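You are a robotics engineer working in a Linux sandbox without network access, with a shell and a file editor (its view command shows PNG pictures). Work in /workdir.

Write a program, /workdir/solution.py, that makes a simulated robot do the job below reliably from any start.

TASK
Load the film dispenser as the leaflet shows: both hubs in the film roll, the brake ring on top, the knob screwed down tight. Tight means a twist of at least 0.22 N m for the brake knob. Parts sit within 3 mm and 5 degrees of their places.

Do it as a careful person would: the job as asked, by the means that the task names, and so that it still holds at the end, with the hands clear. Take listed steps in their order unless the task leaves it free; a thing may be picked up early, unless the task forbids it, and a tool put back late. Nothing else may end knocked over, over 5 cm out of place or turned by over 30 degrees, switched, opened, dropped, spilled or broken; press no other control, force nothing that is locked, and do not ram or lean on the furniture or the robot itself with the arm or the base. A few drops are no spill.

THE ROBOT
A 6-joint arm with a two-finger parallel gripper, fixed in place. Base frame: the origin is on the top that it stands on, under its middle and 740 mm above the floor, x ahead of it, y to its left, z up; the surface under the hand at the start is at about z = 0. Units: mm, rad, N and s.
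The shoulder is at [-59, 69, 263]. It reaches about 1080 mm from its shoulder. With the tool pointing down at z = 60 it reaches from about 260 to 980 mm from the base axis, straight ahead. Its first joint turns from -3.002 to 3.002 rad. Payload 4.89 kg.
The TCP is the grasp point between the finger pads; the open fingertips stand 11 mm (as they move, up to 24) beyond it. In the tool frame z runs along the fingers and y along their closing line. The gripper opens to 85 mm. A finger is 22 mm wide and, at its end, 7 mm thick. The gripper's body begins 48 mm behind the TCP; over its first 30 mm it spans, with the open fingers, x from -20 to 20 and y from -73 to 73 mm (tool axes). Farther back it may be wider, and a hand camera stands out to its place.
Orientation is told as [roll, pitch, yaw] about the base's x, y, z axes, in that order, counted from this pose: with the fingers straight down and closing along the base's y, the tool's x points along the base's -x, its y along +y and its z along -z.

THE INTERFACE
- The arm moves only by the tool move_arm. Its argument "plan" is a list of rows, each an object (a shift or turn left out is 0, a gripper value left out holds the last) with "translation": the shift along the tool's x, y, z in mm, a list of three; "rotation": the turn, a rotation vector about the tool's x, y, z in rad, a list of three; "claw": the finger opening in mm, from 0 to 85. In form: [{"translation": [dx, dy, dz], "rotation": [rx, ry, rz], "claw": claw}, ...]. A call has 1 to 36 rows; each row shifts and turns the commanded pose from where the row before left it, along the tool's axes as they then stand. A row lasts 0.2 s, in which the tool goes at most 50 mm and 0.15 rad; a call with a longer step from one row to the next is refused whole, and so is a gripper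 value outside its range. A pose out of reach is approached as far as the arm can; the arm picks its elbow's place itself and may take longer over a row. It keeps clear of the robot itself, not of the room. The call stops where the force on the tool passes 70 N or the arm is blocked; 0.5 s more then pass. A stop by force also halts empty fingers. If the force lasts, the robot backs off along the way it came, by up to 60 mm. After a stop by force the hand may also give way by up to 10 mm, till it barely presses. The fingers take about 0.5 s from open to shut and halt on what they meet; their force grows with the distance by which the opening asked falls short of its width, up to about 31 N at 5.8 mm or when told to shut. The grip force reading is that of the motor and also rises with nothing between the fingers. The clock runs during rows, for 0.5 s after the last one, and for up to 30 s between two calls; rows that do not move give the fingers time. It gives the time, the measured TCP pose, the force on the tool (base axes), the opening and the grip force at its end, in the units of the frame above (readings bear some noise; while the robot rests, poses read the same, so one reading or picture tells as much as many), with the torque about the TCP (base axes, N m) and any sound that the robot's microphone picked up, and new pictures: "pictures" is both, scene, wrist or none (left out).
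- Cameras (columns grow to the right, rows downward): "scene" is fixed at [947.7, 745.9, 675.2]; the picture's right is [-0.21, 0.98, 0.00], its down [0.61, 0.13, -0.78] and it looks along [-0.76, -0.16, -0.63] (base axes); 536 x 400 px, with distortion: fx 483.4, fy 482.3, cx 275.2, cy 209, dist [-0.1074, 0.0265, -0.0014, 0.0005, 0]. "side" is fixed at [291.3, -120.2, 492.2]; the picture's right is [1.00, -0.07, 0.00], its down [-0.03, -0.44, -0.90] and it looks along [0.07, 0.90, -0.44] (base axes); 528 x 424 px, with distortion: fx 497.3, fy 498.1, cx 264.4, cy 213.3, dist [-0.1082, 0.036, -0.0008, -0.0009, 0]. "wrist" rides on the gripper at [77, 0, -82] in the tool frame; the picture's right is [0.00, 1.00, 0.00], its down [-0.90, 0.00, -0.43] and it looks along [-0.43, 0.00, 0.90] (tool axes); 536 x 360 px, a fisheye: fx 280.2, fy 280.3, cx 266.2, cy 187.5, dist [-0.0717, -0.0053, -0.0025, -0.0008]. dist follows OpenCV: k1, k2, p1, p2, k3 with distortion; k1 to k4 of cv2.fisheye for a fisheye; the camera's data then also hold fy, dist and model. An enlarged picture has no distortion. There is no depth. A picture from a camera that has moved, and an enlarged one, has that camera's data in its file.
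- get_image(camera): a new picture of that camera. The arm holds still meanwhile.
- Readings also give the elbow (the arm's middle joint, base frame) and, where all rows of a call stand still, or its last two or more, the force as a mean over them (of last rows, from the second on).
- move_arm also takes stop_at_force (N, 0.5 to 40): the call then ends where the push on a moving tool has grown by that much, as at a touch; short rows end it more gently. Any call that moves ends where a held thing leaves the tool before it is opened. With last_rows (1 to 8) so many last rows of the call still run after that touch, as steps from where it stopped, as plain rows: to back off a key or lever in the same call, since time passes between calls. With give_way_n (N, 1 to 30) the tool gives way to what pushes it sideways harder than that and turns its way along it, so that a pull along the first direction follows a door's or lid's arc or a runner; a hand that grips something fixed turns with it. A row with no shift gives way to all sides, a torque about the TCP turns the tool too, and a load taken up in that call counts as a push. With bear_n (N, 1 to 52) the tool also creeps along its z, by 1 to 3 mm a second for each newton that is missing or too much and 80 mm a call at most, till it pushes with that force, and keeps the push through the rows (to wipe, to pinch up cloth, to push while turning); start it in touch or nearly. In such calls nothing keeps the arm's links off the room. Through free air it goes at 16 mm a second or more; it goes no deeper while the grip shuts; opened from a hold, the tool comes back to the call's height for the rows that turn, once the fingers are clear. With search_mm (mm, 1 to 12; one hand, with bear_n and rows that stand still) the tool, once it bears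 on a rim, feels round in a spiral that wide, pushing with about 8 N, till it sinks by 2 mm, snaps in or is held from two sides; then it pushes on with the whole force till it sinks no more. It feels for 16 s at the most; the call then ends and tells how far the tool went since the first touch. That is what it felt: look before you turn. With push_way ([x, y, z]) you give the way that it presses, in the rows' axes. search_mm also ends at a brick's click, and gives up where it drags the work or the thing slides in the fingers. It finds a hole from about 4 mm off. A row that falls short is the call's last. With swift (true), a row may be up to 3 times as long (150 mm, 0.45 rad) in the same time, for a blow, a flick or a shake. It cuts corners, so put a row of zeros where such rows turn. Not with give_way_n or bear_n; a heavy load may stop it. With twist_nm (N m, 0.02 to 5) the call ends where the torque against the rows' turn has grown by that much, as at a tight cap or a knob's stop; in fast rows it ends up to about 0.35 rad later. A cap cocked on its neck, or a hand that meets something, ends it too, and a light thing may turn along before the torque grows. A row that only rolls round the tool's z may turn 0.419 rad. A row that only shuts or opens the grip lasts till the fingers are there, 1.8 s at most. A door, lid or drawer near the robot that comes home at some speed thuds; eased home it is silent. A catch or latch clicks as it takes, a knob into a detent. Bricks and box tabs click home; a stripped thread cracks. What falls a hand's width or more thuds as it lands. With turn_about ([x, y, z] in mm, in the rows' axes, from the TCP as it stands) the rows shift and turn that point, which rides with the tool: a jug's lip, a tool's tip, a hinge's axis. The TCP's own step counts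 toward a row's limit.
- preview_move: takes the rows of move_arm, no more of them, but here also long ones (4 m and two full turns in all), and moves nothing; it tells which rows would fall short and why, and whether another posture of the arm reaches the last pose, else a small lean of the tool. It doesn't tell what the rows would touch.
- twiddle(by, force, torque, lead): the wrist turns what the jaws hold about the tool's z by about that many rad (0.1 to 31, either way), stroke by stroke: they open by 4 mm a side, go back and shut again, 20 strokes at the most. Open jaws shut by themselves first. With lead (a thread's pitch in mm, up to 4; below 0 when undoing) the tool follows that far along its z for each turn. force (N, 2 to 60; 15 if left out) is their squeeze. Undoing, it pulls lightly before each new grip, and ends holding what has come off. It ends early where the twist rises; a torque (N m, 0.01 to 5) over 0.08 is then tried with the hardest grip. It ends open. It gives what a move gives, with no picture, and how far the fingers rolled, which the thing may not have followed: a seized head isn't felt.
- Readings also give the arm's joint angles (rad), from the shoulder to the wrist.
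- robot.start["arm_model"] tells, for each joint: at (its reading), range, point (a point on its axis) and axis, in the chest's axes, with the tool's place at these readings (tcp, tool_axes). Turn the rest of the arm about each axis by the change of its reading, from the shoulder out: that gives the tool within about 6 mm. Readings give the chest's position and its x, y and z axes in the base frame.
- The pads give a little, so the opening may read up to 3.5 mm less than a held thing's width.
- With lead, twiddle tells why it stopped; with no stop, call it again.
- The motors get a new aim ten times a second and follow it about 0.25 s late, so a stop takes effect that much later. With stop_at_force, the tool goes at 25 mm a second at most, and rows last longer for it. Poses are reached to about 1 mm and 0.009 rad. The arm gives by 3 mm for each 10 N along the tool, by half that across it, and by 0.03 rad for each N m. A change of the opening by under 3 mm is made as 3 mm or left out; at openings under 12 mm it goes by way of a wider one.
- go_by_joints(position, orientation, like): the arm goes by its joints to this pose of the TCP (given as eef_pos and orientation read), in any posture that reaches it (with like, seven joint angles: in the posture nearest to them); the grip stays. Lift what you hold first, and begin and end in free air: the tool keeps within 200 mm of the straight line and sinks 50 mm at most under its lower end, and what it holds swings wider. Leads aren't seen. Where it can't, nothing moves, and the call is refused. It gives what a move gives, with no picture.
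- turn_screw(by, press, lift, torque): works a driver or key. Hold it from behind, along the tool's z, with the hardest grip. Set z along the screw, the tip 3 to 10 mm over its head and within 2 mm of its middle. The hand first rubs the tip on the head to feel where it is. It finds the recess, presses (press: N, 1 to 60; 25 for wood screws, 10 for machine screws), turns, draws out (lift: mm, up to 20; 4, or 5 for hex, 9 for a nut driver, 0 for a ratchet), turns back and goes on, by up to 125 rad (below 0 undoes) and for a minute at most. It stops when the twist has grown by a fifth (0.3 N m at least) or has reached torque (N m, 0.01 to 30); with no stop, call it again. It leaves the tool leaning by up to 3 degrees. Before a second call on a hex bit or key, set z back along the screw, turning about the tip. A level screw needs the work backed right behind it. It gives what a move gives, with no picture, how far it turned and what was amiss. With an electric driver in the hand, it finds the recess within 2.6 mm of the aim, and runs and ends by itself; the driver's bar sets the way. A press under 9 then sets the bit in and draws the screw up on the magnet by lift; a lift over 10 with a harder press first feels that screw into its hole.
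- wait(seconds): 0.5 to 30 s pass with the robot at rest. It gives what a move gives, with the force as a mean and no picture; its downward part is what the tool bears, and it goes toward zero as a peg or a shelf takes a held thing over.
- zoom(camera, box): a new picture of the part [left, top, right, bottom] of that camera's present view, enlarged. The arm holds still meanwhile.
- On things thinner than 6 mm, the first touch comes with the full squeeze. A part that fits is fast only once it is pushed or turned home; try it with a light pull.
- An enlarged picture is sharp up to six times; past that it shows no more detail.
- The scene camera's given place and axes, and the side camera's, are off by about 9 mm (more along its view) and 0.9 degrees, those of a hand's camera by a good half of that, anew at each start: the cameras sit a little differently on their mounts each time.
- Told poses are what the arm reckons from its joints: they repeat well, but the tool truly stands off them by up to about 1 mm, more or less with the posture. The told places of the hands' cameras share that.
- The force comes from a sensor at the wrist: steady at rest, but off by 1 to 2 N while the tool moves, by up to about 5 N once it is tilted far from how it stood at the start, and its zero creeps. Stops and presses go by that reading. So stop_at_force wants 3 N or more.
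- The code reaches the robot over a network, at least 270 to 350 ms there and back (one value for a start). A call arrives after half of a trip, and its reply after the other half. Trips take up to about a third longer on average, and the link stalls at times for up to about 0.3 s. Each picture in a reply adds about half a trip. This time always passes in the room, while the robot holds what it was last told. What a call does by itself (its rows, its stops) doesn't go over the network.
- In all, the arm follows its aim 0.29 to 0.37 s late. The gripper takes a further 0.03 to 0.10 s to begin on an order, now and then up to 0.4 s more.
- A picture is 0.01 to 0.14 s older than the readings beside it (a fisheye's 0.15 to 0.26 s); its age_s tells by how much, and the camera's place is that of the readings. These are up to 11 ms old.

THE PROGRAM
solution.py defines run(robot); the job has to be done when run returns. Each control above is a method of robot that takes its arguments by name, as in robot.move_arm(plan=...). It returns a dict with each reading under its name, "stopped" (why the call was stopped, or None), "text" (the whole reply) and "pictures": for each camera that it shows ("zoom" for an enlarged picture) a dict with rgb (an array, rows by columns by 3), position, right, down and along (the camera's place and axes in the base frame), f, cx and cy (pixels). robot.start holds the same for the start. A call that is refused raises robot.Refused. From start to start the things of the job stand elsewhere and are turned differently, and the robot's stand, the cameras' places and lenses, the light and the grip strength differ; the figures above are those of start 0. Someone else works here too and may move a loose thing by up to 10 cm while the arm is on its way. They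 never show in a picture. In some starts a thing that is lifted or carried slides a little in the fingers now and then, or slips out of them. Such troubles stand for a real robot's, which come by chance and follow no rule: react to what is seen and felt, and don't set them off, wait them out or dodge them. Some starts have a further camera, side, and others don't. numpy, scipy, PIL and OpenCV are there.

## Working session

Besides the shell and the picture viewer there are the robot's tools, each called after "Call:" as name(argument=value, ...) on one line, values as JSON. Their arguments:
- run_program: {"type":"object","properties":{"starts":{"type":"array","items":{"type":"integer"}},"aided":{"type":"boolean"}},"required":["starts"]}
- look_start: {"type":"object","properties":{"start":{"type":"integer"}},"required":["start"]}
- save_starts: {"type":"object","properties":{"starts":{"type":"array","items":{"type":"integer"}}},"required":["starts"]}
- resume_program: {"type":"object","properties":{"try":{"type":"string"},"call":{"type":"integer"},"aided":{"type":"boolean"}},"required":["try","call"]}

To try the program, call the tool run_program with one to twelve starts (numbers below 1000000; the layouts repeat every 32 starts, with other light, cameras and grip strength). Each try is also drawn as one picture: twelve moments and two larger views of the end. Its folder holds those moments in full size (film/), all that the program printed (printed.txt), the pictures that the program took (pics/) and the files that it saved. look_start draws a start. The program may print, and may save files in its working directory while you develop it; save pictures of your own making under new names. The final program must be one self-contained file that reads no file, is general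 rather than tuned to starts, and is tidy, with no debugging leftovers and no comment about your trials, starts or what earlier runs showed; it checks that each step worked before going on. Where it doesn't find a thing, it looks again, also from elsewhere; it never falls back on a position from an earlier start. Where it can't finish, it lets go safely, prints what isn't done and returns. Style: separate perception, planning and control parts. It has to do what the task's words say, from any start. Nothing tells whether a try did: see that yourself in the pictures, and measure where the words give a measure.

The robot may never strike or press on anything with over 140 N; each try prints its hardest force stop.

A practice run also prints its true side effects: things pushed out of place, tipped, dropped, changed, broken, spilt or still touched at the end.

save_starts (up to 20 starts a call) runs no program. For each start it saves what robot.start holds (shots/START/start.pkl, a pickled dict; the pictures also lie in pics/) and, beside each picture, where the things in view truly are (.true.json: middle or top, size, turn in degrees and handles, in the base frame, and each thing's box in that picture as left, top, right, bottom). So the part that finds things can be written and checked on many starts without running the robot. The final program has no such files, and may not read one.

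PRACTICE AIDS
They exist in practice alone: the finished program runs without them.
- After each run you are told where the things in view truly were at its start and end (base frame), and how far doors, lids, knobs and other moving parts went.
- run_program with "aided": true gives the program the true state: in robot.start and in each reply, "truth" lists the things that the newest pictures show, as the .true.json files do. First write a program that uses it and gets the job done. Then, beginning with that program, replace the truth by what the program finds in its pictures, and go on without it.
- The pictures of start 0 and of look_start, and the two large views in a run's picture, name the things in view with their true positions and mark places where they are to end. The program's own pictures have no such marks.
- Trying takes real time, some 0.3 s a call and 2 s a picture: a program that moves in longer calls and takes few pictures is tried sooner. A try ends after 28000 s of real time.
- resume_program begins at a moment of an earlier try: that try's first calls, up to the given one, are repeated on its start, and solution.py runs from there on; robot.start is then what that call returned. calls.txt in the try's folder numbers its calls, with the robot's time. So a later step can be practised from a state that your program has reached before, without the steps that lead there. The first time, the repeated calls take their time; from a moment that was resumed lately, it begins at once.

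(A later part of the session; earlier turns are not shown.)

```bash
cd /workdir && cat dev/src/05_plan.py
```

```text
# ======================================================================================
# Planning
# ======================================================================================

LEAST_GAP, GOOD_GAP = 3.0, 30.0
TIP_GAP = 2.0                # between the fingertips and what lies under them
ROOMY, SNUG = 22.0, 8.0      # how much wider than a part the fingers come round it
STANDOFF = 55.0              # the last stretch to a grip, along the fingers
LIFT = 35.0                  # the height of a part's foot over the open bench,
HOVER = SPINDLE_TOP + 22     # and over everything on it


class Kinematics:
    """The arm's joints and links for given poses of the tool, from the model that the robot tells."""
    LINK_RADII = np.array([62, 62, 55, 40, 40, 40, 40, 55, 62, 62, 62, 62])
    UPPER_ARM_RADIUS = 65

    def __init__(self, start):
        model = start["arm_model"]
        real = [index for index, axis in enumerate(model["axis"]) if any(axis)]
        point, axis, self.ranges = (np.array(model[key], float)[real] for key in ("point", "axis", "range"))
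        self.shoulder = point[0] + start["chest position"]
        self.upper_arm, self.forearm = length(np.cross(np.diff(point[1:4], axis=0), axis[1]))
        self.offset = (point[4] - point[0]) @ axis[1]
        self.wrist = abs((point[5] - point[4]) @ axis[4])
        self.hand = (model["tcp"] - point[4]) @ axis[5]

    def solve(self, tools):
        """Joint angles (n x 6), how far they stay from their limits (n), and centres of the links (n x 12 x 3)."""
        along = tools[:, :3, 2]
        outer = tools[:, :3, 3] - self.hand * along - self.shoulder
        radius = np.maximum(length(outer[:, :2]), self.offset)
        base = bearing(outer) - np.arcsin(self.offset / radius)
        ahead, aside = heading(base), heading(base + np.pi / 2)
        back = unit(np.cross(aside, along))
        inner = outer + self.wrist * back
        out, up = (inner * ahead).sum(axis=1), inner[:, 2]
        bend = np.arccos(np.clip((out ** 2 + up ** 2 - self.upper_arm ** 2 - self.forearm ** 2)
                                 / (2 * self.upper_arm * self.forearm), -1, 1))
        lift = np.arctan2(out, up) - np.arctan2(np.sin(bend), self.upper_arm / self.forearm + np.cos(bend))
        pitch = np.arctan2(-(along * ahead).sum(axis=1), -along[:, 2])
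        roll = np.arctan2(-(back * tools[:, :3, 1]).sum(axis=1), (back * tools[:, :3, 0]).sum(axis=1))
        joints = np.column_stack([base, lift, bend, lift + bend - pitch, np.arccos((along * aside).sum(axis=1)), roll])
        spare = np.minimum(joints - self.ranges[:, 0], (self.ranges[:, 1] - joints) * (1, 1, 3, 1, 1, 1))
        spare = np.minimum(spare.min(axis=1), radius / self.offset - 1.1)
        elbow = self.upper_arm * (np.sin(lift)[:, None] * ahead + np.cos(lift)[:, None] * UP)
        forearm = [elbow + share * (inner - self.offset * aside - elbow) for share in np.linspace(1, 0, 7)]
        elbow_joint = [elbow + share * self.offset * aside for share in (0.5, 1.0, 1.3)]
        return joints, spare, self.shoulder + np.stack([outer, inner, *forearm, *elbow_joint], axis=1)

    def along_upper_arm(self, links):
        """Points along the upper arm (n x 8 x 3), for links as solve gives them."""
        return links[:, [-2]] + np.linspace(0, 1, 8)[:, None] * (self.shoulder - links[:, [-4]])

    def roll(self, tool):
        return self.solve(tool[None])[0][0, 5]

    def within_reach(self, tool, spare=0.2):
        """The pose, shifted towards the robot or away from it until the joints have so much to spare."""
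        outward = heading(bearing(tool[:3, 3] - self.shoulder))
        steps = np.array(sorted(range(-200, 101, 10), key=abs))
        tools = shifted(tool, steps[:, None] * outward)
        return tools[np.minimum(self.solve(tools)[1], spare).argmax()]


class Room:
    """Where the leaflet, the dispenser and the loose parts were last seen."""

    def __init__(self):
        self.leaflet = None
        self.places = {}
        self.loaded = 0
        self.landmarks = {}      # where each thing was first seen: there the bench is sure to be

    @property
    def stack(self):
        return dispenser_with(self.loaded)

    @property
    def spindle(self):
        return self.places[self.stack][:3, 3]

    @property
    def middle(self):
        return np.mean(list(self.landmarks.values()), axis=0)

    def note(self, thing, pose):
        spot = pose[:3, 3] * (1, 1, 0)
        self.landmarks.setdefault(thing.name, spot)
        self.places[thing] = pose if thing in PARTS else frame(turn("z", bearing(pose[:3, 0])), spot)

    def count_loaded(self, part):
        self.places.pop(part, None)
        pose = self.places.pop(self.stack)
        self.loaded += 1
        self.places[self.stack] = pose

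    def others(self, subject):
        return {thing: pose for thing, pose in self.places.items() if thing is not subject}

    def fixtures(self):
        """The (block, pose) pairs of all that stays where it is."""
        fixtures = [(block, np.eye(4)) for block in STAND]
        if self.leaflet is not None:
            card = Block(tuple(np.subtract(LEAFLET_CARD.low, 8)), tuple(np.add(LEAFLET_CARD.high, 8)))
            fixtures += [(card, self.leaflet @ LEAFLET_FACE), (LEAFLET_PROP, self.leaflet), (WALL, self.leaflet)]
        return fixtures

    def blockers(self, subject):
        """The (solid, pose) pairs that may hide the subject."""
        blockers = [(solid, pose) for thing, pose in self.others(subject).items() for solid in thing.solids]
        blockers.append((Convex(STAND[0].corners()), np.eye(4)))
        if self.leaflet is not None:
            blockers.append((Convex(LEAFLET_CARD.corners()), self.leaflet @ LEAFLET_FACE))
        return blockers

    def on_bench(self, points):
        return BENCH.distance(apply(np.linalg.inv(self.leaflet), points)) < 0

    def floors_near(self, thing, spot):
        """The heights of the surfaces that the thing may lie on near the spot."""
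        if thing in PARTS and self.stack in self.places:
            local = point_of(np.linalg.inv(self.places[self.stack]), spot * (1, 1, 0))
            if DISPENSER.blocks[0].distance(local) < 30:
                return 0.0, PLATE_TOP
        return (0.0,)

    def clearance(self, points, part):
        """How far the points are from everything but that part."""
        blocks = [(block, pose) for thing, pose in self.others(part).items() for block in thing.blocks]
        blocks += self.fixtures()
        return np.min([block.distance(apply(np.linalg.inv(pose), points)) for block, pose in blocks], axis=0)

    def ways_out(self, part):
        """For each free bearing: the least shift that gives the part room, and what is gained by it."""
        skin = apply(self.places[part], np.vstack(part.skins)) + 35 * UP      # raised, as the plate is no hindrance
        inward = unit(self.middle - self.places[part][:3, 3])
        steps = np.arange(20, 81, 5)
        for way in heading(all_round(16)):
            gaps = np.array([min(self.clearance(skin + step * way, part).min(), 18) for step in steps])
            best = gaps.argmax()
            if gaps[:best + 1].min() > -3:
                yield steps[best] * way, 3 * gaps[best] - 0.15 * steps[best] + 5 * way @ inward

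    def free_spots(self, part, shoulder):
        """A few roomy places, far from the bench's edge and handy for the robot, each with how awkward it is."""
        marks = np.array(list(self.landmarks.values()))
        spots = np.unique(np.round((marks[:, None, None] + marks[:, None] + marks).reshape(-1, 3) / 90) * 30, axis=0)
        unhandy = np.maximum(np.abs(length(spots[:, :2] - shoulder[:2]) - 560) - 100, 0)
        outward = np.maximum(-apply(np.linalg.inv(self.leaflet), spots)[:, 1] - 180, 0)
        cost = 0.005 * (unhandy + outward) - 0.01 * np.minimum(self.clearance(spots, part), 130)
        for _ in range(3):
            best = cost.argmin()
            yield spots[best], cost[best]
            cost[length(spots - spots[best]) < 70] += 10


@dataclass
class Pick:
    tool: np.ndarray             # where the fingers close
    width: float                 # of the part between them
    opening: float               # with which they come round it
    release_tilt: float = None   # the part's tilt when it is set down again; None if it goes on the spindle


def waist_grips(part, leans=np.linspace(-0.9, 0.9, 25)):
    """Tool poses in the part's frame that hold it deep by its waist."""
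    radius, bottom, _ = part.waist
    grips = []
    for lean in leans:
        axes = tool_axes(0.0, lean)
        side = -1 if lean >= 0 else 1                  # the pad's lowest corner
        corner = (-side * PAD_HALF_WIDTH * max(0.0, 1 - abs(lean) / 0.6), 0, bottom + TIP_GAP)
        grips.append(frame(axes, corner - axes @ (side * PAD_HALF_WIDTH, 0, fingertip(2 * radius))))
    return np.array(grips)


TURNING_GRIP = waist_grips(KNOB, [0.0])[0]


def girth_grips(part):
    """Tool poses in the part's frame that hold it across its widest band, from all sides."""
    radius, bottom, top = part.girth
    tip = fingertip(2 * radius)
    return np.array([frame(axes, (bottom + top) / 2 * UP - axes @ (x, 0, tip - depth))
                     for axes in tool_axes(0.0, all_round(48)) for x, depth in ((0, 11), (0, 6), (-6, 4), (6, 4))])


def backed_off(tools, distance=STANDOFF):
    return tools @ frame(origin=-distance * UP)


def upright(part, pose, up=UP):
    """The same pose, with a part whose ends are alike counted as the right way up."""
    return pose @ frame(turn("x", np.pi), 2 * part.middle) if part.reversible and pose[:3, 2] @ up < 0 else pose


def squared(pose):
    """The same pose of a round part, turned about its axis until its y axis is level."""
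    return frame(turn("z", bearing(pose[:3, 2])) @ turn("y", tilt_of(pose)), pose[:3, 3])


def realigned(tool, before, after):
    """The tool pose that goes along with a round part from one pose to another, without turning about its axis."""
    axes = Rotation.align_vectors([after[:3, 2]], [before[:3, 2]])[0].as_matrix()
    return frame(axes, after[:3, 3] - axes @ before[:3, 3]) @ tool


class Planner:
    """Chooses grips, viewpoints and routes that the arm can reach and that keep it clear of everything."""

    def __init__(self, kinematics, room, arm):
        self.kinematics, self.room, self.arm = kinematics, room, arm

    def gaps(self, tools, links, opening, load=None, places=None):
        """Clearance of each obstacle (rows) from the hand, the arm and the load at each pose (columns)."""
        hand = hand_model(round(opening))
        cargo = np.vstack([apply(load.pose, skin) for skin in load.part.skins]) if load else np.empty((0, 3))
        outer = np.vstack([hand.skin, hand.tips, cargo])
        backs = np.linalg.inv(tools)

        def from_links(block, back):
            return (block.distance(apply(back, links)) - Kinematics.LINK_RADII).min(axis=1)

        def from_hand(points):
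            return np.min([block.distance(points).min(axis=1) for block in hand.blocks], axis=0)

        bench = np.hstack([apply(tools, hand.skin)[..., 2], links[..., 2] - Kinematics.LINK_RADII]).min(axis=1)
        upper_arm = from_hand(apply(backs, self.kinematics.along_upper_arm(links))) - Kinematics.UPPER_ARM_RADIUS
        rows = [bench, upper_arm]
        for block, pose in self.room.fixtures():
            back = np.linalg.inv(pose)
            row = from_links(block, back)
            near = block.distance(point_of(back @ tools, -60 * UP)) < 220
            row[near] = np.minimum(row[near], block.distance(apply(back @ tools[near], outer)).min(axis=1))
            rows.append(row)
        for thing, pose in (self.room.places if places is None else places).items():
            back = np.linalg.inv(pose)
            for block, skin in zip(thing.blocks, thing.skins):
                row = from_links(block, back)
                near = block.distance(point_of(back @ tools, -60 * UP)) < 220
                from_load = block.distance(apply(back @ tools[near], cargo)).min(axis=1, initial=np.inf)
                row[near] = np.min([row[near], from_hand(apply(backs[near] @ pose, skin)), from_load], axis=0)
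                rows.append(row)
        return np.array(rows)

    def cost(self, tools, opening, load=None, places=None):
        """How awkward each of the poses is; infinite where it cannot be taken."""
        flat = tools.reshape(-1, 4, 4)
        joints, spare, links = self.kinematics.solve(flat)
        usable = (spare > 0.1) & (flat[:, 2, 2] < -0.35)
        gaps = self.gaps(flat[usable], links[usable], opening, load, places)
        cost = np.full(len(flat), np.inf)
        cost[usable] = np.where(gaps < LEAST_GAP, np.inf, 6 * np.maximum(1 - gaps / GOOD_GAP, 0) ** 3).sum(axis=0)
        cost += (4 * np.maximum(1 - spare / 0.6, 0) ** 2 + np.arccos(np.clip(-flat[:, 2, 2], -1, 1))
                 + 0.03 * np.abs(joints[:, 5] - self.kinematics.roll(self.arm.pose)))
        for failed in self.arm.missed:
            cost += 5 * (apart(flat, failed) < 70)
        return cost.reshape(tools.shape[:-2])

    def threading(self, part, grips):
        """For each grip and each yaw: the tool pose with the part on its seat, and the cost of getting it there."""
        tools = frame(turn("z", all_round(24)), self.room.spindle + part.seat * UP) @ grips[:, None]
        places = self.room.others(part)
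        places[DISPENSER] = places.pop(self.room.stack)
        opening = 2 * part.waist[0] + 20
        hovers = self.hover(part, tools)
        cost = self.cost(tools, opening, places=places) + self.cost(hovers, opening, places=places)
        off_middle = length((hovers - tools)[..., :2, 3] + (self.room.spindle - self.room.middle)[:2])
        cost += 0.006 * off_middle     # keep the part over the bench
        cost += self.cost(shifted(tools, (HOVER - part.seat) * UP), opening, places={})
        if part is KNOB:     # leave the wrist room for the first turn
            cost += 0.5 * np.abs(self.kinematics.solve(tools.reshape(-1, 4, 4))[0][:, 5] + 2).reshape(cost.shape)
        return tools, cost

    def hover(self, part, seated):
        """The pose above and beside the spindle from which the camera sees the dispenser past the held part."""
        above = shifted(seated, (HOVER - part.seat) * UP)
        camera, sight = point_of(above, WRIST_CAMERA), above[..., :3, :3] @ (-0.13, 0, 1)
        seen = camera + sight * (SPINDLE_TOP / 2 - camera[..., 2:]) / np.minimum(sight[..., 2:], -0.3)
        return shifted(above, (self.room.spindle - seen) * (1, 1, 0))

    def setting_down(self, part, grips, tilt, width):
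        """For each grip and each way of resting the part on a free spot: the tool pose and its cost."""
        rests, costs = zip(*[(part.resting(axes @ turn("y", lean), spot), cost)
                             for spot, cost in self.room.free_spots(part, self.kinematics.shoulder)
                             for lean in {tilt, -tilt} for axes in turn("z", all_round(8))])
        tools = np.array(rests) @ grips[:, None]
        return tools, self.gripping_cost(part, tools, width, width + ROOMY) + costs

    def gripping_cost(self, part, tools, width, opening):
        """How awkward it is to come round the part at each of the poses and to shut the fingers there."""
        cost = np.full(tools.shape[:-2], np.inf)
        clear = apply(tools, hand_model(round(width)).tips)[..., 2].min(axis=-1) > 0.3
        cost[clear] = self.cost(tools[clear], opening, places=self.room.others(part))
        clear = np.isfinite(cost)
        cost[clear] += self.cost(backed_off(tools[clear]), opening, places=self.room.others(part))
        return cost + 5 * np.abs(tools[..., 2, 1])

    def best_picks(self, part, grips, width, opening, release):
        """The few of the grips that are handiest both to take and for what follows."""
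        body = hand_model(round(width)).blocks[4:]
        skin = apply(np.linalg.inv(grips), np.vstack(part.skins))
        grips = grips[np.min([block.distance(skin).min(axis=1) for block in body], axis=0) > 0.5]
        pose = squared(upright(part, self.room.places[part]))
        tools = pose @ frame(turn("z", all_round(24 if abs(pose[2, 2]) > 0.53 else 2))) @ grips[:, None]
        cost = self.gripping_cost(part, tools, width, opening)
        usable = np.isfinite(cost).any(axis=1)
        _, onward = (self.threading(part, grips[usable]) if release is None
                     else self.setting_down(part, grips[usable], release, width))
        cost[usable] += onward.min(axis=1, keepdims=True)
        return [Pick(tool, width, opening, release) for tool in cheapest(tools, cost)]

    def picks(self, part):
        """Ways to take the part: for the spindle if it can be, else to set it down in a better way."""
        tilt = tilt_of(upright(part, self.room.places[part]))
        ways = [(girth_grips(part), part.girth, release) for release in part.releases if release < tilt - 0.3]
        ways.append((girth_grips(part), part.girth, tilt))
        if tilt < 1.0:
            for_spindle = TURNING_GRIP[None] if part is KNOB else waist_grips(part)
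            ways = [(for_spindle, part.waist, None), (waist_grips(part), part.waist, 0.0)] + ways
        for spare, (grips, (radius, _, _), release) in product((ROOMY, SNUG), ways):
            yield from self.best_picks(part, grips, 2 * radius, 2 * radius + spare, release)

    def drags(self, part):
        """The best pairs of tool poses (from, to) that draw the part into the open with shut fingers on its top."""
        points = apply(self.room.places[part], part.points)
        top = points[points[:, 2] > points[:, 2].max() - 1]
        axes = tool_axes(all_round(16)[:, None], np.array([-0.5, 0.25, 0.6, 0.9, 1.2])).reshape(-1, 3, 3)
        lower_edge = fingertip(0) * axes[..., 2] - PAD_HALF_WIDTH * axes[..., 0] * np.sign(axes[:, 2:, 0])
        centred = frame(axes, top.mean(axis=0) - lower_edge)
        strokes, costs = [np.empty((0, 2, 4, 4))], [[]]
        for (shift, gain), off_centre in product(self.room.ways_out(part), (0.0, 0.35)):
            way = unit(shift)
            starts = shifted(centred[axes[..., 2] @ way < 0.3], off_centre * np.ptp(top @ way) * way)
            tools = np.array([starts, shifted(starts, shift), shifted(starts, shift / 3), backed_off(starts)])
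            strokes.append(tools[:2].swapaxes(0, 1))
            costs.append(self.cost(tools, 0, places=self.room.others(part)).max(axis=0) + 30 * off_centre - gain)
        return cheapest(np.vstack(strokes), np.hstack(costs))

    def viewpoints(self, target, aim, lean=0.0, roll=None):
        """Poses that have the target at the point aim of the tool frame, near that lean and wrist roll if it can be."""
        leans = np.array([-0.6, -0.3, 0.0, 0.3, 0.6])[:, None]
        axes = tool_axes(all_round(24), leans)
        tools = frame(axes, target - axes @ np.array(aim, float))
        cost = self.cost(tools, self.arm.opening, self.arm.load) + 3 * np.abs(leans - lean)
        cost[self.lowest(tools) < HOVER] = np.inf
        if roll is not None:
            cost += np.abs(self.kinematics.solve(tools.reshape(-1, 4, 4))[0][:, 5] - roll).reshape(cost.shape)
        return cheapest(tools, cost)

    def lowest(self, tools):
        """The height of the lowest point of the fingers and their load."""
        points = hand_model(round(self.arm.opening)).tips
        if self.arm.load:
            points = np.vstack([points, apply(self.arm.load.pose, self.arm.load.part.points)])
        return apply(tools, points)[..., 2].min(axis=-1)

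    def sweep(self, start, end):
        """Closely spaced poses from one to the other, turning the way round that the wrist allows."""
        (first, last), _, _ = self.kinematics.solve(np.array([start, end]))
        allowed = (last[0] - first[0]) - (last[5] - first[5])
        swing = allowed + wrapped(yaw_of(end) - yaw_of(start) - allowed)
        rest = rotation_vector((turn("z", swing) @ start[:3, :3]).T @ end[:3, :3])
        shift = end[:3, 3] - start[:3, 3]
        count = int(max(length(shift) / 12, np.hypot(swing, length(rest)) / 0.045)) + 1
        shares = np.arange(1, count + 1)[:, None] / count
        return frame(turn("z", swing * shares[:, 0]) @ start[:3, :3] @ Rotation.from_rotvec(rest * shares).as_matrix(),
                     start[:3, 3] + shares * shift)

    def low_road(self, start, goal):
        """Corners that take a load towards the goal no higher than it has to be, for as far as there is ample room."""
        corners = [start]
        for height in (LIFT, LIFT + 50):
            first = self.at_least(corners[-1], height)
            last = shifted(goal, (first - goal)[2, 3] * UP)
            way = self.at_least(np.concatenate([first[None], self.sweep(first, last)]), height)
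            _, spare, links = self.kinematics.solve(way)
            gaps = self.gaps(way, links, self.arm.opening, self.arm.load)
            clear = (gaps > np.minimum(gaps[:, :1] - 2, 45)).all(axis=0) & (spare > min(spare[0] - 0.01, 0.2))
            corners += [first, way[np.cumprod(clear).sum() - 1]]
            if clear.all():
                break
        return corners[1:]

    def high_roads(self, start, goal):
        """Lists of corners that lead over the top of everything on the bench."""
        if length((goal - start)[:2, 3]) < 60:
            yield []
        for height, tuck in product((HOVER, 290, 350), (0, 60, 150)):
            ends = [self.at_least(pose, height) for pose in (start, goal)]
            radii = [length((pose[:3, 3] - self.kinematics.shoulder)[:2]) for pose in ends]
            ends = [self.kinematics.within_reach(self.at_radius(pose, radius + np.clip(500 - radius, -tuck, tuck)))
                    for pose, radius in zip(ends, radii)]
            yield ends
            way = self.sweep(*ends)
            for radius in (max(radii) + 20, 500):
                yield [ends[0], self.at_radius(way[len(way) // 2], radius), ends[1]]

    def roads(self, start, goal):
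        """Lists of corners to pass on the way, the plainest first."""
        if self.arm.load:
            low = self.low_road(start, goal)
            yield from (low + corners for corners in islice(self.high_roads(low[-1], goal), 4))
        yield from self.high_roads(start, goal)
        first, last = backed_off(start), backed_off(goal, 2 * STANDOFF)
        yield from ([first] + corners + [last] for corners in islice(self.high_roads(first, last), 4))

    def at_least(self, tools, height):
        """The poses, raised as far as is needed to have the fingers and their load that high."""
        return shifted(tools, np.maximum(height - self.lowest(tools), 0)[..., None] * UP)

    def at_radius(self, pose, radius):
        out = (pose[:3, 3] - self.kinematics.shoulder) * (1, 1, 0)
        return shifted(pose, radius * unit(out) - out)

    def routes(self, goal):
        """The clear ways from here to the goal, each as legs of closely spaced poses."""
        start = self.arm.pose
        for corners in self.roads(start, goal):
            legs = [self.sweep(a, b) for a, b in pairwise([start, *corners, goal]) if apart(a, b) > 0.5 or b is goal]
            tools = np.concatenate([start[None]] + legs)
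            joints, spare, links = self.kinematics.solve(tools)
            if spare.min() < min(0.06, spare[0] - 0.01) or np.abs(np.diff(joints[:, 5])).max() > 1:
                continue
            gaps = np.vstack([self.gaps(tools, links, self.arm.opening, self.arm.load), self.lowest(tools)])
            if (gaps.min(axis=1) > np.minimum(gaps[:, [0, -1]].min(axis=1), 17) - 2).all():
                yield legs


def cheapest(options, cost):
    """The few cheapest of the options that are possible at all."""
    order = np.argsort(cost, axis=None)[:4]
    return options[np.unravel_index(order[np.isfinite(cost.ravel()[order])], cost.shape)]
```

```bash
cd /workdir && head -c 29000 dev/src/06_control.py
```

```text
# ======================================================================================
# Control
# ======================================================================================

MOST_ROWS = 36


class Setback(Exception):
    """A step did not go as planned. The job looks again and goes on from what it finds."""


class NotFound(Setback):
    """A whole search has brought nothing."""


class Arm:
    """Moves the arm and the fingers, and keeps the latest readings."""
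    GIVE = 0.15                  # mm for each newton across the tool
    SQUEEZE = 13.0               # enough for the full grip, too little for emptied fingers to shut on the spindle

    def __init__(self, robot):
        self.robot = robot
        self.load = None
        self.grip_aim = 0.0      # the opening asked for while there is a load
        self.missed = []         # poses that it did not get to
        self.note(robot.start)

    def note(self, reply):
        """Take in a reply; gives why the call was stopped or fell short, if it did."""
        axes = Rotation.from_euler("xyz", reply["orientation"]).as_matrix() @ tool_axes(0.0, 0.0)
        self.pose = frame(axes, reply["eef_pos"])
        self.force = np.array(reply["force"])
        self.opening = float(np.clip(reply["grip_width"], 0, WIDEST_OPENING))
        if self.load and (self.opening < self.grip_aim + 2.5 or "left the tool" in (reply["stopped"] or "")):
            part, self.load = self.load.part, None
            raise Setback(f"the {part.name} left the fingers")
        return reply["stopped"] or next((why for key, why in reply.items() if key.startswith("out of reach")), None)

    def blockers(self, subject):
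        blockers = [(solid, self.pose) for solid in hand_model(round(self.opening)).solids]
        if self.load and self.load.part is not subject:
            blockers += [(solid, self.pose @ self.load.pose) for solid in self.load.part.solids]
        return blockers

    def rows(self, poses):
        poses = np.concatenate([self.pose[None], poses])
        return [{"translation": step[:3, 3].tolist(), "rotation": rotation_vector(step[:3, :3]).tolist()}
                for step in np.linalg.inv(poses[:-1]) @ poses[1:]]

    def can_follow(self, legs):
        poses = [pose for leg in legs for pose in leg[::-(len(leg) // (MOST_ROWS // len(legs)) + 1)][::-1]]
        return "fall short" not in self.robot.preview_move(plan=self.rows(poses))["text"]

    def follow(self, poses, **guards):
        """Pass through the poses, one to a row; gives whether a guard or an obstacle stopped it."""
        rows = self.rows(poses)
        return any(self.note(self.robot.move_arm(plan=rows[first:first + MOST_ROWS], pictures="none", **guards))
                   for first in range(0, len(rows), MOST_ROWS))

    def slide(self, goal, step=20.0, **guards):
        """Go straight to the goal, so many millimetres to a row."""
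        change = np.r_[(goal - self.pose)[:3, 3], rotation_vector(goal[:3, :3] @ self.pose[:3, :3].T)]
        count = int(max(length(change[:3]) / step, length(change[3:]) / 0.1)) + 1
        return self.follow([nudged(self.pose, change * (row + 1) / count) for row in range(count)], **guards)

    def set_opening(self, opening):
        """Gives whether something stopped the fingers. They shut in small steps, as their tips then push forward."""
        if abs(opening - self.opening) <= 3:
            return False
        openings = [opening] if opening > self.opening else np.arange(opening, self.opening - 3, 3.2)[::-1]
        guards = {"stop_at_force": 20} if opening < self.opening else {}
        plan = [{"claw": float(claw)} for claw in openings]
        return bool(self.note(self.robot.move_arm(plan=plan, pictures="none", **guards)))

    def grip(self, width):
        """Shut the fingers on something that wide; gives whether they hold it."""
        self.grip_aim = width - self.SQUEEZE
        return not self.set_opening(self.grip_aim) and abs(self.opening - width) < 5

    def let_go(self):
        self.load = None
        self.set_opening(min(self.opening + 18, WIDEST_OPENING))

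    def twiddle(self, angle, torque):
        """Turn what is between the fingers down its thread; gives whether the twist rose to the torque."""
        stop = self.note(self.robot.twiddle(by=angle, force=15, torque=torque, lead=THREAD_PITCH))
        if stop and "rose to the torque" not in stop:
            raise Setback(f"the turning ended early: {stop}")
        return bool(stop)

    def pause(self, seconds):
        self.note(self.robot.wait(seconds=seconds))


# ======================================================================================
# The job
# ======================================================================================

ATTEMPTS = 36                # for one part, counting each turning over and each new grip
SEARCHES = 3                 # for one part, if they bring nothing
SEAT_TOLERANCE = 3.0
AIMED_TWIST = 1.3 * TIGHT_TWIST
# (where the dispenser is to be in the tool frame, lean, wrist roll)
CALIBRATION_LOOKS = (((-25, 0, 240), 0.0, 1.8), ((10, 60, 190), 0.3, 0.6),
                     ((-30, -70, 250), -0.3, -0.6), ((0, 0, 180), 0.0, -1.8))


class Job:
    def __init__(self, robot):
        self.robot = robot
        self.arm = Arm(robot)
        self.room = Room()
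        self.eyes = Eyes(robot, self.arm, self.room)
        self.planner = Planner(Kinematics(robot.start), self.room, self.arm)
        self.taken_at = None         # where the fingers closed on the part that they hold
        self.release_tilt = None     # how it is to be set down, if not on the spindle
        self.free_force = None       # the force reading while it touches nothing else
        self.knob_tight = False

    def persist(self, step, *arguments):
        """Repeat the step until it says that it is done; gives whether it got there."""
        searches = 0
        for _ in range(ATTEMPTS):
            try:
                if step(*arguments):
                    return True
            except (Setback, self.robot.Refused) as trouble:
                print(f"Setback: {trouble}.")
                searches += isinstance(trouble, NotFound)
            if searches == SEARCHES:
                break
        return False

    # ---- moving about

    def travel(self, *goals):
        """Go to the first of the goals that has a clear route; the way down is looked at first, and felt for."""
        for goal in goals:
            legs = next(filter(self.arm.can_follow, self.planner.routes(goal)), None)
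            if legs is not None:
                break
            self.arm.missed.append(goal)
        else:
            raise Setback("there is no clear way to the next pose")
        low = self.planner.lowest(goal) < HOVER - 10
        brisk = [pose for leg in (legs[:-1] if low else legs) for pose in [*leg[2:-1:3], leg[-1], leg[-1]]]
        stopped = bool(brisk) and self.arm.follow(brisk)
        if low and not stopped:
            for thing in self.eyes.gone():
                self.locate(thing)
                raise Setback(f"the {thing.name} was not where it had been seen")
            stopped = self.arm.follow(self.planner.sweep(self.arm.pose, goal), stop_at_force=8)
        if stopped or apart(self.arm.pose, goal) > 12:
            self.arm.missed.append(goal)
            raise Setback("the arm did not get to its pose")

    def rise(self):
        if self.planner.lowest(self.arm.pose) < HOVER:
            self.arm.slide(self.planner.kinematics.within_reach(self.planner.at_least(self.arm.pose, HOVER), 0.05))

    def look_at(self, target, aim, lean=0.0, roll=None):
        if not self.arm.load and self.planner.lowest(self.arm.pose) > HOVER - 10:
            self.arm.set_opening(WIDEST_OPENING)
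        self.travel(*self.planner.viewpoints(target, aim, lean, roll))

    # ---- finding things

    def places_to_search(self, thing, last):
        """(target, wrist roll) for each further look: where it was, the plate, the fixed cameras' hints, all over."""
        if last is not None:
            yield point_of(last, thing.middle), None
        for roll in (-1.5, 1.5):
            if self.room.stack in self.room.places:
                yield point_of(self.room.places[self.room.stack], (0, 40, PLATE_TOP)), roll
            for camera in self.eyes.fixed:
                for spot in self.eyes.spots(thing, camera)[:2]:
                    yield spot, roll
            for x in (-350, 0, 350):
                yield point_of(self.room.leaflet, (x, -250 + 70 * roll, 0)), roll

    def sight(self, thing, *hints):
        """Note the thing's pose and give it if it is seen from here. A faint sighting has to hold from close by too."""
        found = self.eyes.scan(thing, *hints)
        if LIKELY < found.merit < FAIR:
            target = point_of(found.pose, thing.middle)
            self.look_at(target, (-40, 0, 200))
            found = self.eyes.examine(thing, target, 20)
        if found.merit <= LIKELY:
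            return None
        self.room.note(thing, found.pose)
        return found.pose

    def locate(self, thing):
        """Note the thing's pose and give it, looking from here first and then from elsewhere."""
        last = self.room.places.pop(thing, None)
        with suppress(Setback):
            if (pose := self.sight(thing)) is not None:
                return pose
        for target, roll in self.places_to_search(thing, last):
            with suppress(Setback):
                self.look_at(target, (-70, 0, 250), roll=roll)
                if (pose := self.sight(thing, target)) is not None:
                    return pose
        raise NotFound(f"the {thing.name} is nowhere to be seen")

    def find_leaflet(self):
        """Place the leaflet, the one obstacle that the hand cannot simply pass over; if need be, look all round."""
        found = max(find_leaflet(self.eyes.wide(camera)) for camera in self.eyes.fixed)
        below = np.multiply(self.robot.start["eef_pos"], (1, 1, 0))
        for roll in (2.4, 0.8, -0.8, -2.4):
            if found.merit > SURE:
                break
            self.look_at(below, (0, 0, 400), roll=roll)
            found = max(found, find_leaflet(self.eyes.wide()))
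        if found.merit < LIKELY:
            raise NotFound("the leaflet is nowhere to be seen")
        self.room.leaflet = found.pose
        return True

    def calibrate(self):
        """Find the dispenser and see it from several sides, which shows how the wrist camera truly sits."""
        stack = self.room.stack
        if stack not in self.room.places:
            self.locate(stack)
        looks = []
        for aim, lean, roll in CALIBRATION_LOOKS:
            before = self.room.places[stack]
            self.look_at(point_of(before, (0, 25, 60)), aim, lean, roll)
            pose = self.eyes.confirm(stack, before, 30)
            if pose is None:
                pose = self.locate(stack)
            self.room.note(stack, pose)
            if length(self.room.spindle - before[:3, 3]) > 35:
                looks.clear()
            looks.append((self.arm.pose, pose))
        pose = self.eyes.calibrate(looks) if len(looks) == len(CALIBRATION_LOOKS) else None
        if pose is None:
            raise Setback("the looks at the dispenser do not agree")
        self.room.note(stack, pose)
        return True

    def survey(self):
        """See where everything is before the hand goes down among it."""
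        self.look_at(point_of(self.room.leaflet, (0, -80, 0)), (-20, 0, 420))
        found = find_leaflet(self.eyes.wide())
        if found.merit > SURE:
            self.room.leaflet = found.pose
        for part in PARTS:
            found = self.eyes.scan(part)
            if found.merit > FAIR:
                self.room.note(part, found.pose)
        for part in PARTS:
            if part not in self.room.places:
                self.locate(part)
        return True

    def check_place(self, thing, tolerance):
        """See again just where the thing is, which has to be near where it was thought to be."""
        before = self.room.places[thing]
        pose = self.eyes.confirm(thing, before, 1.7 * tolerance)
        if pose is None and (found := self.eyes.examine(thing, point_of(before, thing.middle), 20)).merit > LIKELY:
            pose = found.pose
        if pose is None:
            self.locate(thing)
        else:
            self.room.note(thing, pose)
        axis = np.outer((0, thing.points[:, 2].max()), UP)
        if pose is None or length(apply(pose, axis) - apply(before, axis)).max() > tolerance:
            raise Setback(f"the {thing.name} was not where it had been seen")

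    def inspect_spindle(self, part):
        """Note the part's pose if it is on the spindle."""
        self.look_at(self.room.spindle + (part.seat + part.middle[2]) * UP, (-10, 0, max(140, 230 - part.seat)), -0.3)
        self.room.places[part] = frame(origin=self.room.spindle + part.seat * UP)
        try:
            self.check_place(self.room.stack, 12)
        finally:
            del self.room.places[part]
        pose = self.eyes.on_spindle(part)
        if pose is not None:
            self.room.note(part, pose)

    # ---- handling a part

    def draw_clear(self, part):
        """Draw a hemmed-in part into the open under the fingertips, if that can be done."""
        stroke = next((stroke for stroke in self.planner.drags(part) if self.can_reach(stroke[0])), None)
        if stroke is None:
            return
        start, end = stroke
        above = shifted(start, 6 * UP)
        self.arm.set_opening(0)
        self.travel(backed_off(above))
        if not self.arm.slide(above, 5, stop_at_force=4):
            self.arm.slide(shifted(start, -14 * UP), 1, stop_at_force=4)
            self.arm.slide(shifted(self.arm.pose, -1.0 * UP))
            self.arm.slide(shifted(self.arm.pose, (end - start)[:3, 3]), 4, stop_at_force=8)
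            self.arm.slide(shifted(self.arm.pose, 8 * UP))
        self.arm.slide(backed_off(self.arm.pose), 10)
        self.arm.missed.append(start)

    def can_reach(self, tool):
        """Whether there is a route to the pose, by way of its standoff, that the robot agrees to."""
        routes = islice(self.planner.routes(backed_off(tool)), 3)
        return any(self.arm.can_follow([*legs, tool[None]]) for legs in routes)

    def pick_up(self, part):
        """Close the fingers on the part, looking at it twice on the way."""
        pick = next((pick for pick in self.planner.picks(part) if self.can_reach(pick.tool)), None)
        if pick is None:
            self.draw_clear(part)
            self.locate(part)
            raise Setback(f"the fingers could not get round the {part.name}")
        planned_for = self.room.places[part]
        self.arm.set_opening(pick.opening)
        self.travel(backed_off(pick.tool))
        self.check_place(part, 12)
        tool = realigned(pick.tool, planned_for, self.room.places[part])
        if self.arm.slide(backed_off(tool), stop_at_force=6) or self.arm.slide(tool, 5, stop_at_force=6):
            if apart(self.arm.pose, tool) > 3:
                self.arm.missed.append(tool)
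                self.arm.slide(backed_off(tool))
                raise Setback(f"the hand did not get down to the {part.name}")
        self.check_place(part, 4)
        self.free_force = self.arm.force
        pose = upright(part, self.room.places.pop(part), -self.arm.pose[:3, 2])
        if not self.arm.grip(pick.width):
            self.arm.missed.append(tool)
            self.arm.set_opening(pick.opening)
            self.arm.slide(backed_off(tool))
            raise Setback(f"the fingers did not close on the {part.name} as they should")
        self.arm.load = Load(part, np.linalg.inv(self.arm.pose) @ pose)
        self.taken_at, self.release_tilt = tool, pick.release_tilt

    def held_pose(self):
        return self.arm.pose @ self.arm.load.pose

    def present_grip(self):
        """The tool's pose in the frame of the held part, whose turn about its own axis is left out."""
        grip = np.linalg.inv(self.arm.load.pose)
        return frame(turn("z", -yaw_of(grip))) @ grip

    def set_down(self, part):
        """Rest the held part on a free spot of the bench, or else where it was taken."""
        grips = self.present_grip()[None]
        tools = cheapest(*self.planner.setting_down(part, grips, self.release_tilt or 0.0, self.arm.opening))
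        if not len(tools):
            self.arm.missed.append(self.taken_at)
        self.travel(*(shifted(tool, LIFT * UP) for tool in (*tools, self.taken_at)))
        self.arm.slide(shifted(self.arm.pose, -(LIFT + 4) * UP), 2.5, stop_at_force=4)
        self.room.note(part, self.held_pose())
        self.arm.let_go()
        self.arm.slide(backed_off(self.arm.pose))
        self.arm.pause(1.0)

    def with_foot_at(self, height):
        """The tool pose that has the held part upright on the spindle's axis."""
        return realigned(self.arm.pose, self.held_pose(), frame(origin=self.room.spindle + height * UP))

    def foot_height(self):
        return self.held_pose()[2, 3] - self.room.spindle[2]

    def thread(self, part):
        """Bring the held part over the spindle and feel it onto the tip."""
        seated = cheapest(*self.planner.threading(part, self.present_grip()[None]))
        if not len(seated):
            self.release_tilt = 0.0
            raise Setback(f"the {part.name} cannot go on the spindle as it is held")
        self.travel(*self.planner.hover(part, seated))
        self.check_place(self.room.stack, 12)
        self.arm.slide(self.with_foot_at(HOVER))
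        load = self.eyes.in_hand(self.arm.load)
        if load is None:
            self.arm.pause(0.5)
            self.release_tilt = 0.0
            raise Setback(f"it is not clear how the {part.name} sits in the fingers")
        self.arm.load = load
        if tilt_of(self.held_pose()) > 0.12:
            raise Setback(f"the {part.name} has turned in the fingers")
        self.arm.slide(self.with_foot_at(SPINDLE_TOP + 8), 5)
        self.free_force = self.arm.force
        self.arm.slide(self.with_foot_at(SPINDLE_TOP + 3), 2, stop_at_force=4)
        for force in (4, 10):
            self.arm.slide(self.with_foot_at(SPINDLE_TOP - 12), 2, stop_at_force=force)
            if self.is_threaded(self.held_pose()):
                return
        self.arm.missed.append(self.with_foot_at(part.seat))
        self.rise()
        raise Setback(f"the {part.name} met the tip of the spindle")

    def heed_spindle(self):
        """Where the spindle pushes the held part sideways, correct the part's place in the fingers."""
        push = (self.arm.force - self.free_force) * (1, 1, 0)
        if length(push) > 2:
            held = frame(self.held_pose()[:3, :3], self.room.spindle + self.foot_height() * UP - Arm.GIVE * push)
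            self.arm.load.pose = np.linalg.inv(self.arm.pose) @ held

    def push_home(self, part):
        """Take the held part down the spindle to its seat, pushing harder where it sticks."""
        forces, sticks = (6, 15, 30), 0
        while sticks < len(forces) and self.foot_height() > part.seat + 2:
            left = self.foot_height() - part.seat
            height, step = (max(left - 35, 6), 5) if left > 8 else (-4, 2)
            self.heed_spindle()
            self.arm.slide(self.with_foot_at(part.seat + height), step, stop_at_force=forces[sticks])
            sticks = sticks + 1 if self.foot_height() - part.seat > left - 1.5 else 0
        self.arm.let_go()

    def screw_down(self):
        """Turn the knob, which rests on its thread, until the twist rises."""
        self.knob_tight = False
        self.arm.slide(self.with_foot_at(self.foot_height()), stop_at_force=6)
        if apart(self.present_grip(), TURNING_GRIP) > 5:
            self.arm.let_go()
            raise Setback("the brake knob needs a new grip for turning")
        self.arm.load = None
        for angle in (2, 6, 12, 12, 12, 12):
            tight = self.arm.twiddle(angle, AIMED_TWIST)
            if self.arm.opening < 2 * KNOB.waist[0]:
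                self.arm.set_opening(WIDEST_OPENING)
                raise Setback("the brake knob is no longer between the fingers")
            if tight:
                self.knob_tight = True
                return

    def load(self, part):
        """One round of work on the part; gives whether it was found finished."""
        if self.room.stack not in self.room.places:
            self.locate(self.room.stack)
        if not self.arm.load:
            if part not in self.room.places:
                self.rise()
                self.inspect_spindle(part)
            if part not in self.room.places:
                self.locate(part)
            if self.is_seated(part) and (part is not KNOB or self.knob_tight):
                self.room.count_loaded(part)
                return True
            self.pick_up(part)
        if not self.is_threaded(self.held_pose()):
            self.arm.slide(self.planner.at_least(self.arm.pose, LIFT), 15)
            if self.release_tilt is not None:
                self.set_down(part)
                self.locate(part)
                return False
            self.thread(part)
        if part is KNOB:
            self.screw_down()
        else:
            self.push_home(part)
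        return False

    def is_threaded(self, pose):
        x, y, z = pose[:3, 3] - self.room.spindle
        return np.hypot(x, y) < 3 and z < SPINDLE_TOP - 5 and tilt_of(pose) < 0.08

    def is_seated(self, part):
        pose = upright(part, self.room.places[part])
        return self.is_threaded(pose) and abs(pose[2, 3] - self.room.spindle[2] - part.seat) < SEAT_TOLERANCE

    def withdraw(self):
        """Leave the hand empty and above everything."""
        if self.arm.load:
            self.rise()
            self.set_down(self.arm.load.part)
        self.rise()
        return True

    def work(self):
        if all(self.persist(step) for step in (self.find_leaflet, self.calibrate, self.survey)):
            for part in PARTS:
                if not self.persist(self.load, part):
                    break
        self.persist(self.withdraw)
        left = [part.name for part in PARTS[self.room.loaded:]]
        print("Not done: " + ", ".join(left) + "." if left else "The dispenser is loaded and its knob is tight.")


def run(robot):
    Job(robot).work()
```

```bash
cd /workdir && tail -c +29001 dev/src/06_control.py; echo ------; cat dev/debug.py
```

```text
------


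# ---------------- development recorder
import pickle as _pk, time as _time, traceback as _tb
np.set_printoptions(precision=1, suppress=True, linewidth=220)
import builtins as _bi
_OUT=[]
def _p(*a): _OUT.append(' '.join(' '.join(str(x).split()) for x in a))
_LAST=[]
def print(*a):
    _p('>>',*a); _LAST.append(a)
    if _LAST[-3:]!=[a]*3: _bi.print('[%d]'%_J[0].robot.n,*[str(x).replace('Setback: the ','') for x in a])
_LOG=[]; _TR={}; _J=[]; _BEST={}
_N={'film roll':'stretch film roll'}
class _Rec:
    def __init__(s,r): s._r=r; s.start=r.start; s.Refused=r.Refused; s.n=0; s.t=0
    def __getattr__(s,name):
        f=getattr(s._r,name)
        def g(**k):
            r=f(**k); s.n+=1
            for t in r.get('truth') or []: _TR[t['name']]=t
            if 'eef_pos' in r and name not in('zoom','get_image'):
                s.t=r['time_s']
                ex=[l[:110] for l in r['text'].split('\n') if l.split(':')[0] not in("joints allow a turn about the tool's z of",'time_s','eef_pos','orientation','force','wrist_torque','grip_width','gripper_force','joint angles','elbow','chest position','chest axes','mean force')]
                ex=[e.split(':')[0]+' FORCE' if 'changed by as much' in e else e for e in ex]
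                _p('    #%d'%s.n,name[:4],len(k.get('plan',[])),'t%.0f'%r['time_s'],np.array(r['eef_pos']),'F',r['force'],'Tz',r['wrist_torque'][2],'w',r['grip_width'],'g',r['gripper_force'],*ex)
            return r
        return g
_match=match
def match(thing,guess,view,slack):
    m=_match(thing,guess,view,slack)
    if id(view) not in _BEST:
        _BEST[id(view)]=e=dict(keep=view,name=thing.name,n=_J[0].room.loaded,merit=-1,call=_J[0].robot.n,pic=view.pic,vpose=view.pose,tool=_J[0].arm.pose,opening=_J[0].arm.opening,truth=dict(_TR),places={t.name:p for t,p in _J[0].room.places.items()}); _LOG.append(e)
    e=_BEST[id(view)]
    if m.merit>e['merit']: e.update(merit=m.merit,pose=m.pose,guess=guess,slack=slack)
    return m
_vi=View.__init__
def _vinit(s,p,m=None): _vi(s,p,m); s.pic=p
View.__init__=_vinit
def _wrap(name):
    f=getattr(Eyes,name)
    def g(s,th,*a,**k):
        n0=len(_LOG); t=_time.process_time(); r=f(s,th,*a,**k); P=r; x=''
        if name=='examine': P=r.pose if r.merit>LIKELY else None
        if name=='in_hand':
            if r is not None: P=s.arm.pose@r.pose; x=f'slid {(r.pose-th.pose)[:3,3]} y {r.pose[1,3]:.1f} {np.degrees(r.pose[:3,2]-th.pose[:3,2])}'
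            th=th.part
        if name=='confirm' and r is not None: x=f'moved {(r-a[0])[:3,3]}'
        if name=='on_spindle' and r is not None: x=f'off {r[:3,3]-s.room.spindle-th.seat*UP}'
        T=_TR.get(_N.get(th.name,th.name))
        if T and P is not None:
            c=(th.points.min(0)+th.points.max(0))/2 if th in PARTS else (0,27.5,80.4)
            x+=f" ERR {point_of(P,c)-T['centre']} tilt {T['tilt']}"
        elif T: x+=f" true {T['centre']} tilt {T['tilt']}"
        _p('  ',name,th.name,'log',len(_LOG)-1,'m %.2f'%(_LOG[-1]['merit'] if len(_LOG)>n0 else -1),None if P is None else f'{P[:3,3]} t{np.degrees(tilt_of(P)):.1f}',x,'%.1fs'%(_time.process_time()-t))
        for e in _LOG[n0:]: e['keep']._gradients={}; e['keep'].__dict__.pop('tones',None); e['kind']=name
        return r
    setattr(Eyes,name,g)
for _n in('confirm','examine','on_spindle','in_hand'): _wrap(_n)
def _say(cls,name,after=None):
    f=getattr(cls,name)
    def g(s,*a,**k):
        if not after: _p(name.upper(),*[x.name for x in a if isinstance(x,Thing)])
        r=f(s,*a,**k)
        if after: _p(' ',name,after(s,r,*a))
        return r
    setattr(cls,name,g)
for _n in('locate','pick_up','draw_clear','thread','set_down','inspect_spindle','screw_down'): _say(Job,_n)
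_say(Eyes,'calibrate',lambda s,r,*a:f'{s.mount_error[:3,3]} {rotation_vector(s.mount_error[:3,:3])*1000} {None if r is None else r[:3,3]}')
_pks=Planner.picks
def _picks(s,part):
    for r in _pks(s,part):
        _p('  pick',f'lean {np.arcsin(r.tool[2,0]):.2f} roll {s.kinematics.roll(r.tool):.1f} w {r.width} op {r.opening} release {r.release_tilt}'); yield r
Planner.picks=_picks
_lg=Arm.let_go
def _let(s):
    if s.load: _p('  let_go foot %.1f'%((s.pose@s.load.pose)[2,3]-s.load.part.seat))
    _lg(s)
Arm.let_go=_let
_fl=find_leaflet
def find_leaflet(v):
    r=_fl(v); _p('  leaflet %.2f'%r.merit,r.pose[:2,3],np.degrees(bearing(r.pose[:3,0]))); return r
_WIDE=[]
_sp=Eyes.spots; _cs=colour_spots
def colour_spots(th,v):
    _WIDE.append(dict(name=th.name,pic=v.pic,call=_J[0].robot.n,truth=dict(_TR))); return _cs(th,v)
def _spots(s,th,cam):
    r=_sp(s,th,cam); _p('  spots',cam,len(_WIDE)-1,r[:3].round(0).tolist()); return r
Eyes.spots=_spots
def _main(job): job.work()
def run(robot):
    job=Job(_Rec(robot)); _J.append(job)
    try: _main(job)
    except SystemExit: print("GAVE UP")
    finally:
        for e in _LOG: e.pop('keep')
        _pk.dump(_WIDE,open('wide.pkl','wb')); _pk.dump(_LOG,open('log.pkl','wb')); print('END t',job.robot.t); open('debug.txt','w').write('\n'.join(_OUT)+'\n')
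```

```bash
cd /workdir && ls runs | tail -8 && for d in runs/024_start2033 runs/*_start2033; do echo $d; grep -o ' g [0-9.]*' $d/debug.txt | awk '{print $2}' | sort -n | tail -1; done; for d in runs/*_start12028; do echo $d; grep -o ' g [0-9.]*' $d/debug.txt | awk '{print $2}' | sort -n | tail -1; done; awk 'length>120' dev/sol.py | wc -l; python -m pyflakes dev/sol.py 2>&1 | head
```

```text
020_start9017
021_start2033
022_start2033
023_start2033
024_start12028
024_start2033
024_start38
024_start5012
runs/024_start2033
41.0
runs/020_start2033
runs/021_start2033
runs/022_start2033
runs/023_start2033
runs/024_start2033
41.0
runs/020_start12028
runs/024_start12028
27.1
0
python3.13: No module named pyflakesgrep: runs/021_start2033/debug.txt: No such file or directory
grep: runs/022_start2033/debug.txt: No such file or directory
grep: runs/023_start2033/debug.txt: No such file or directory
```

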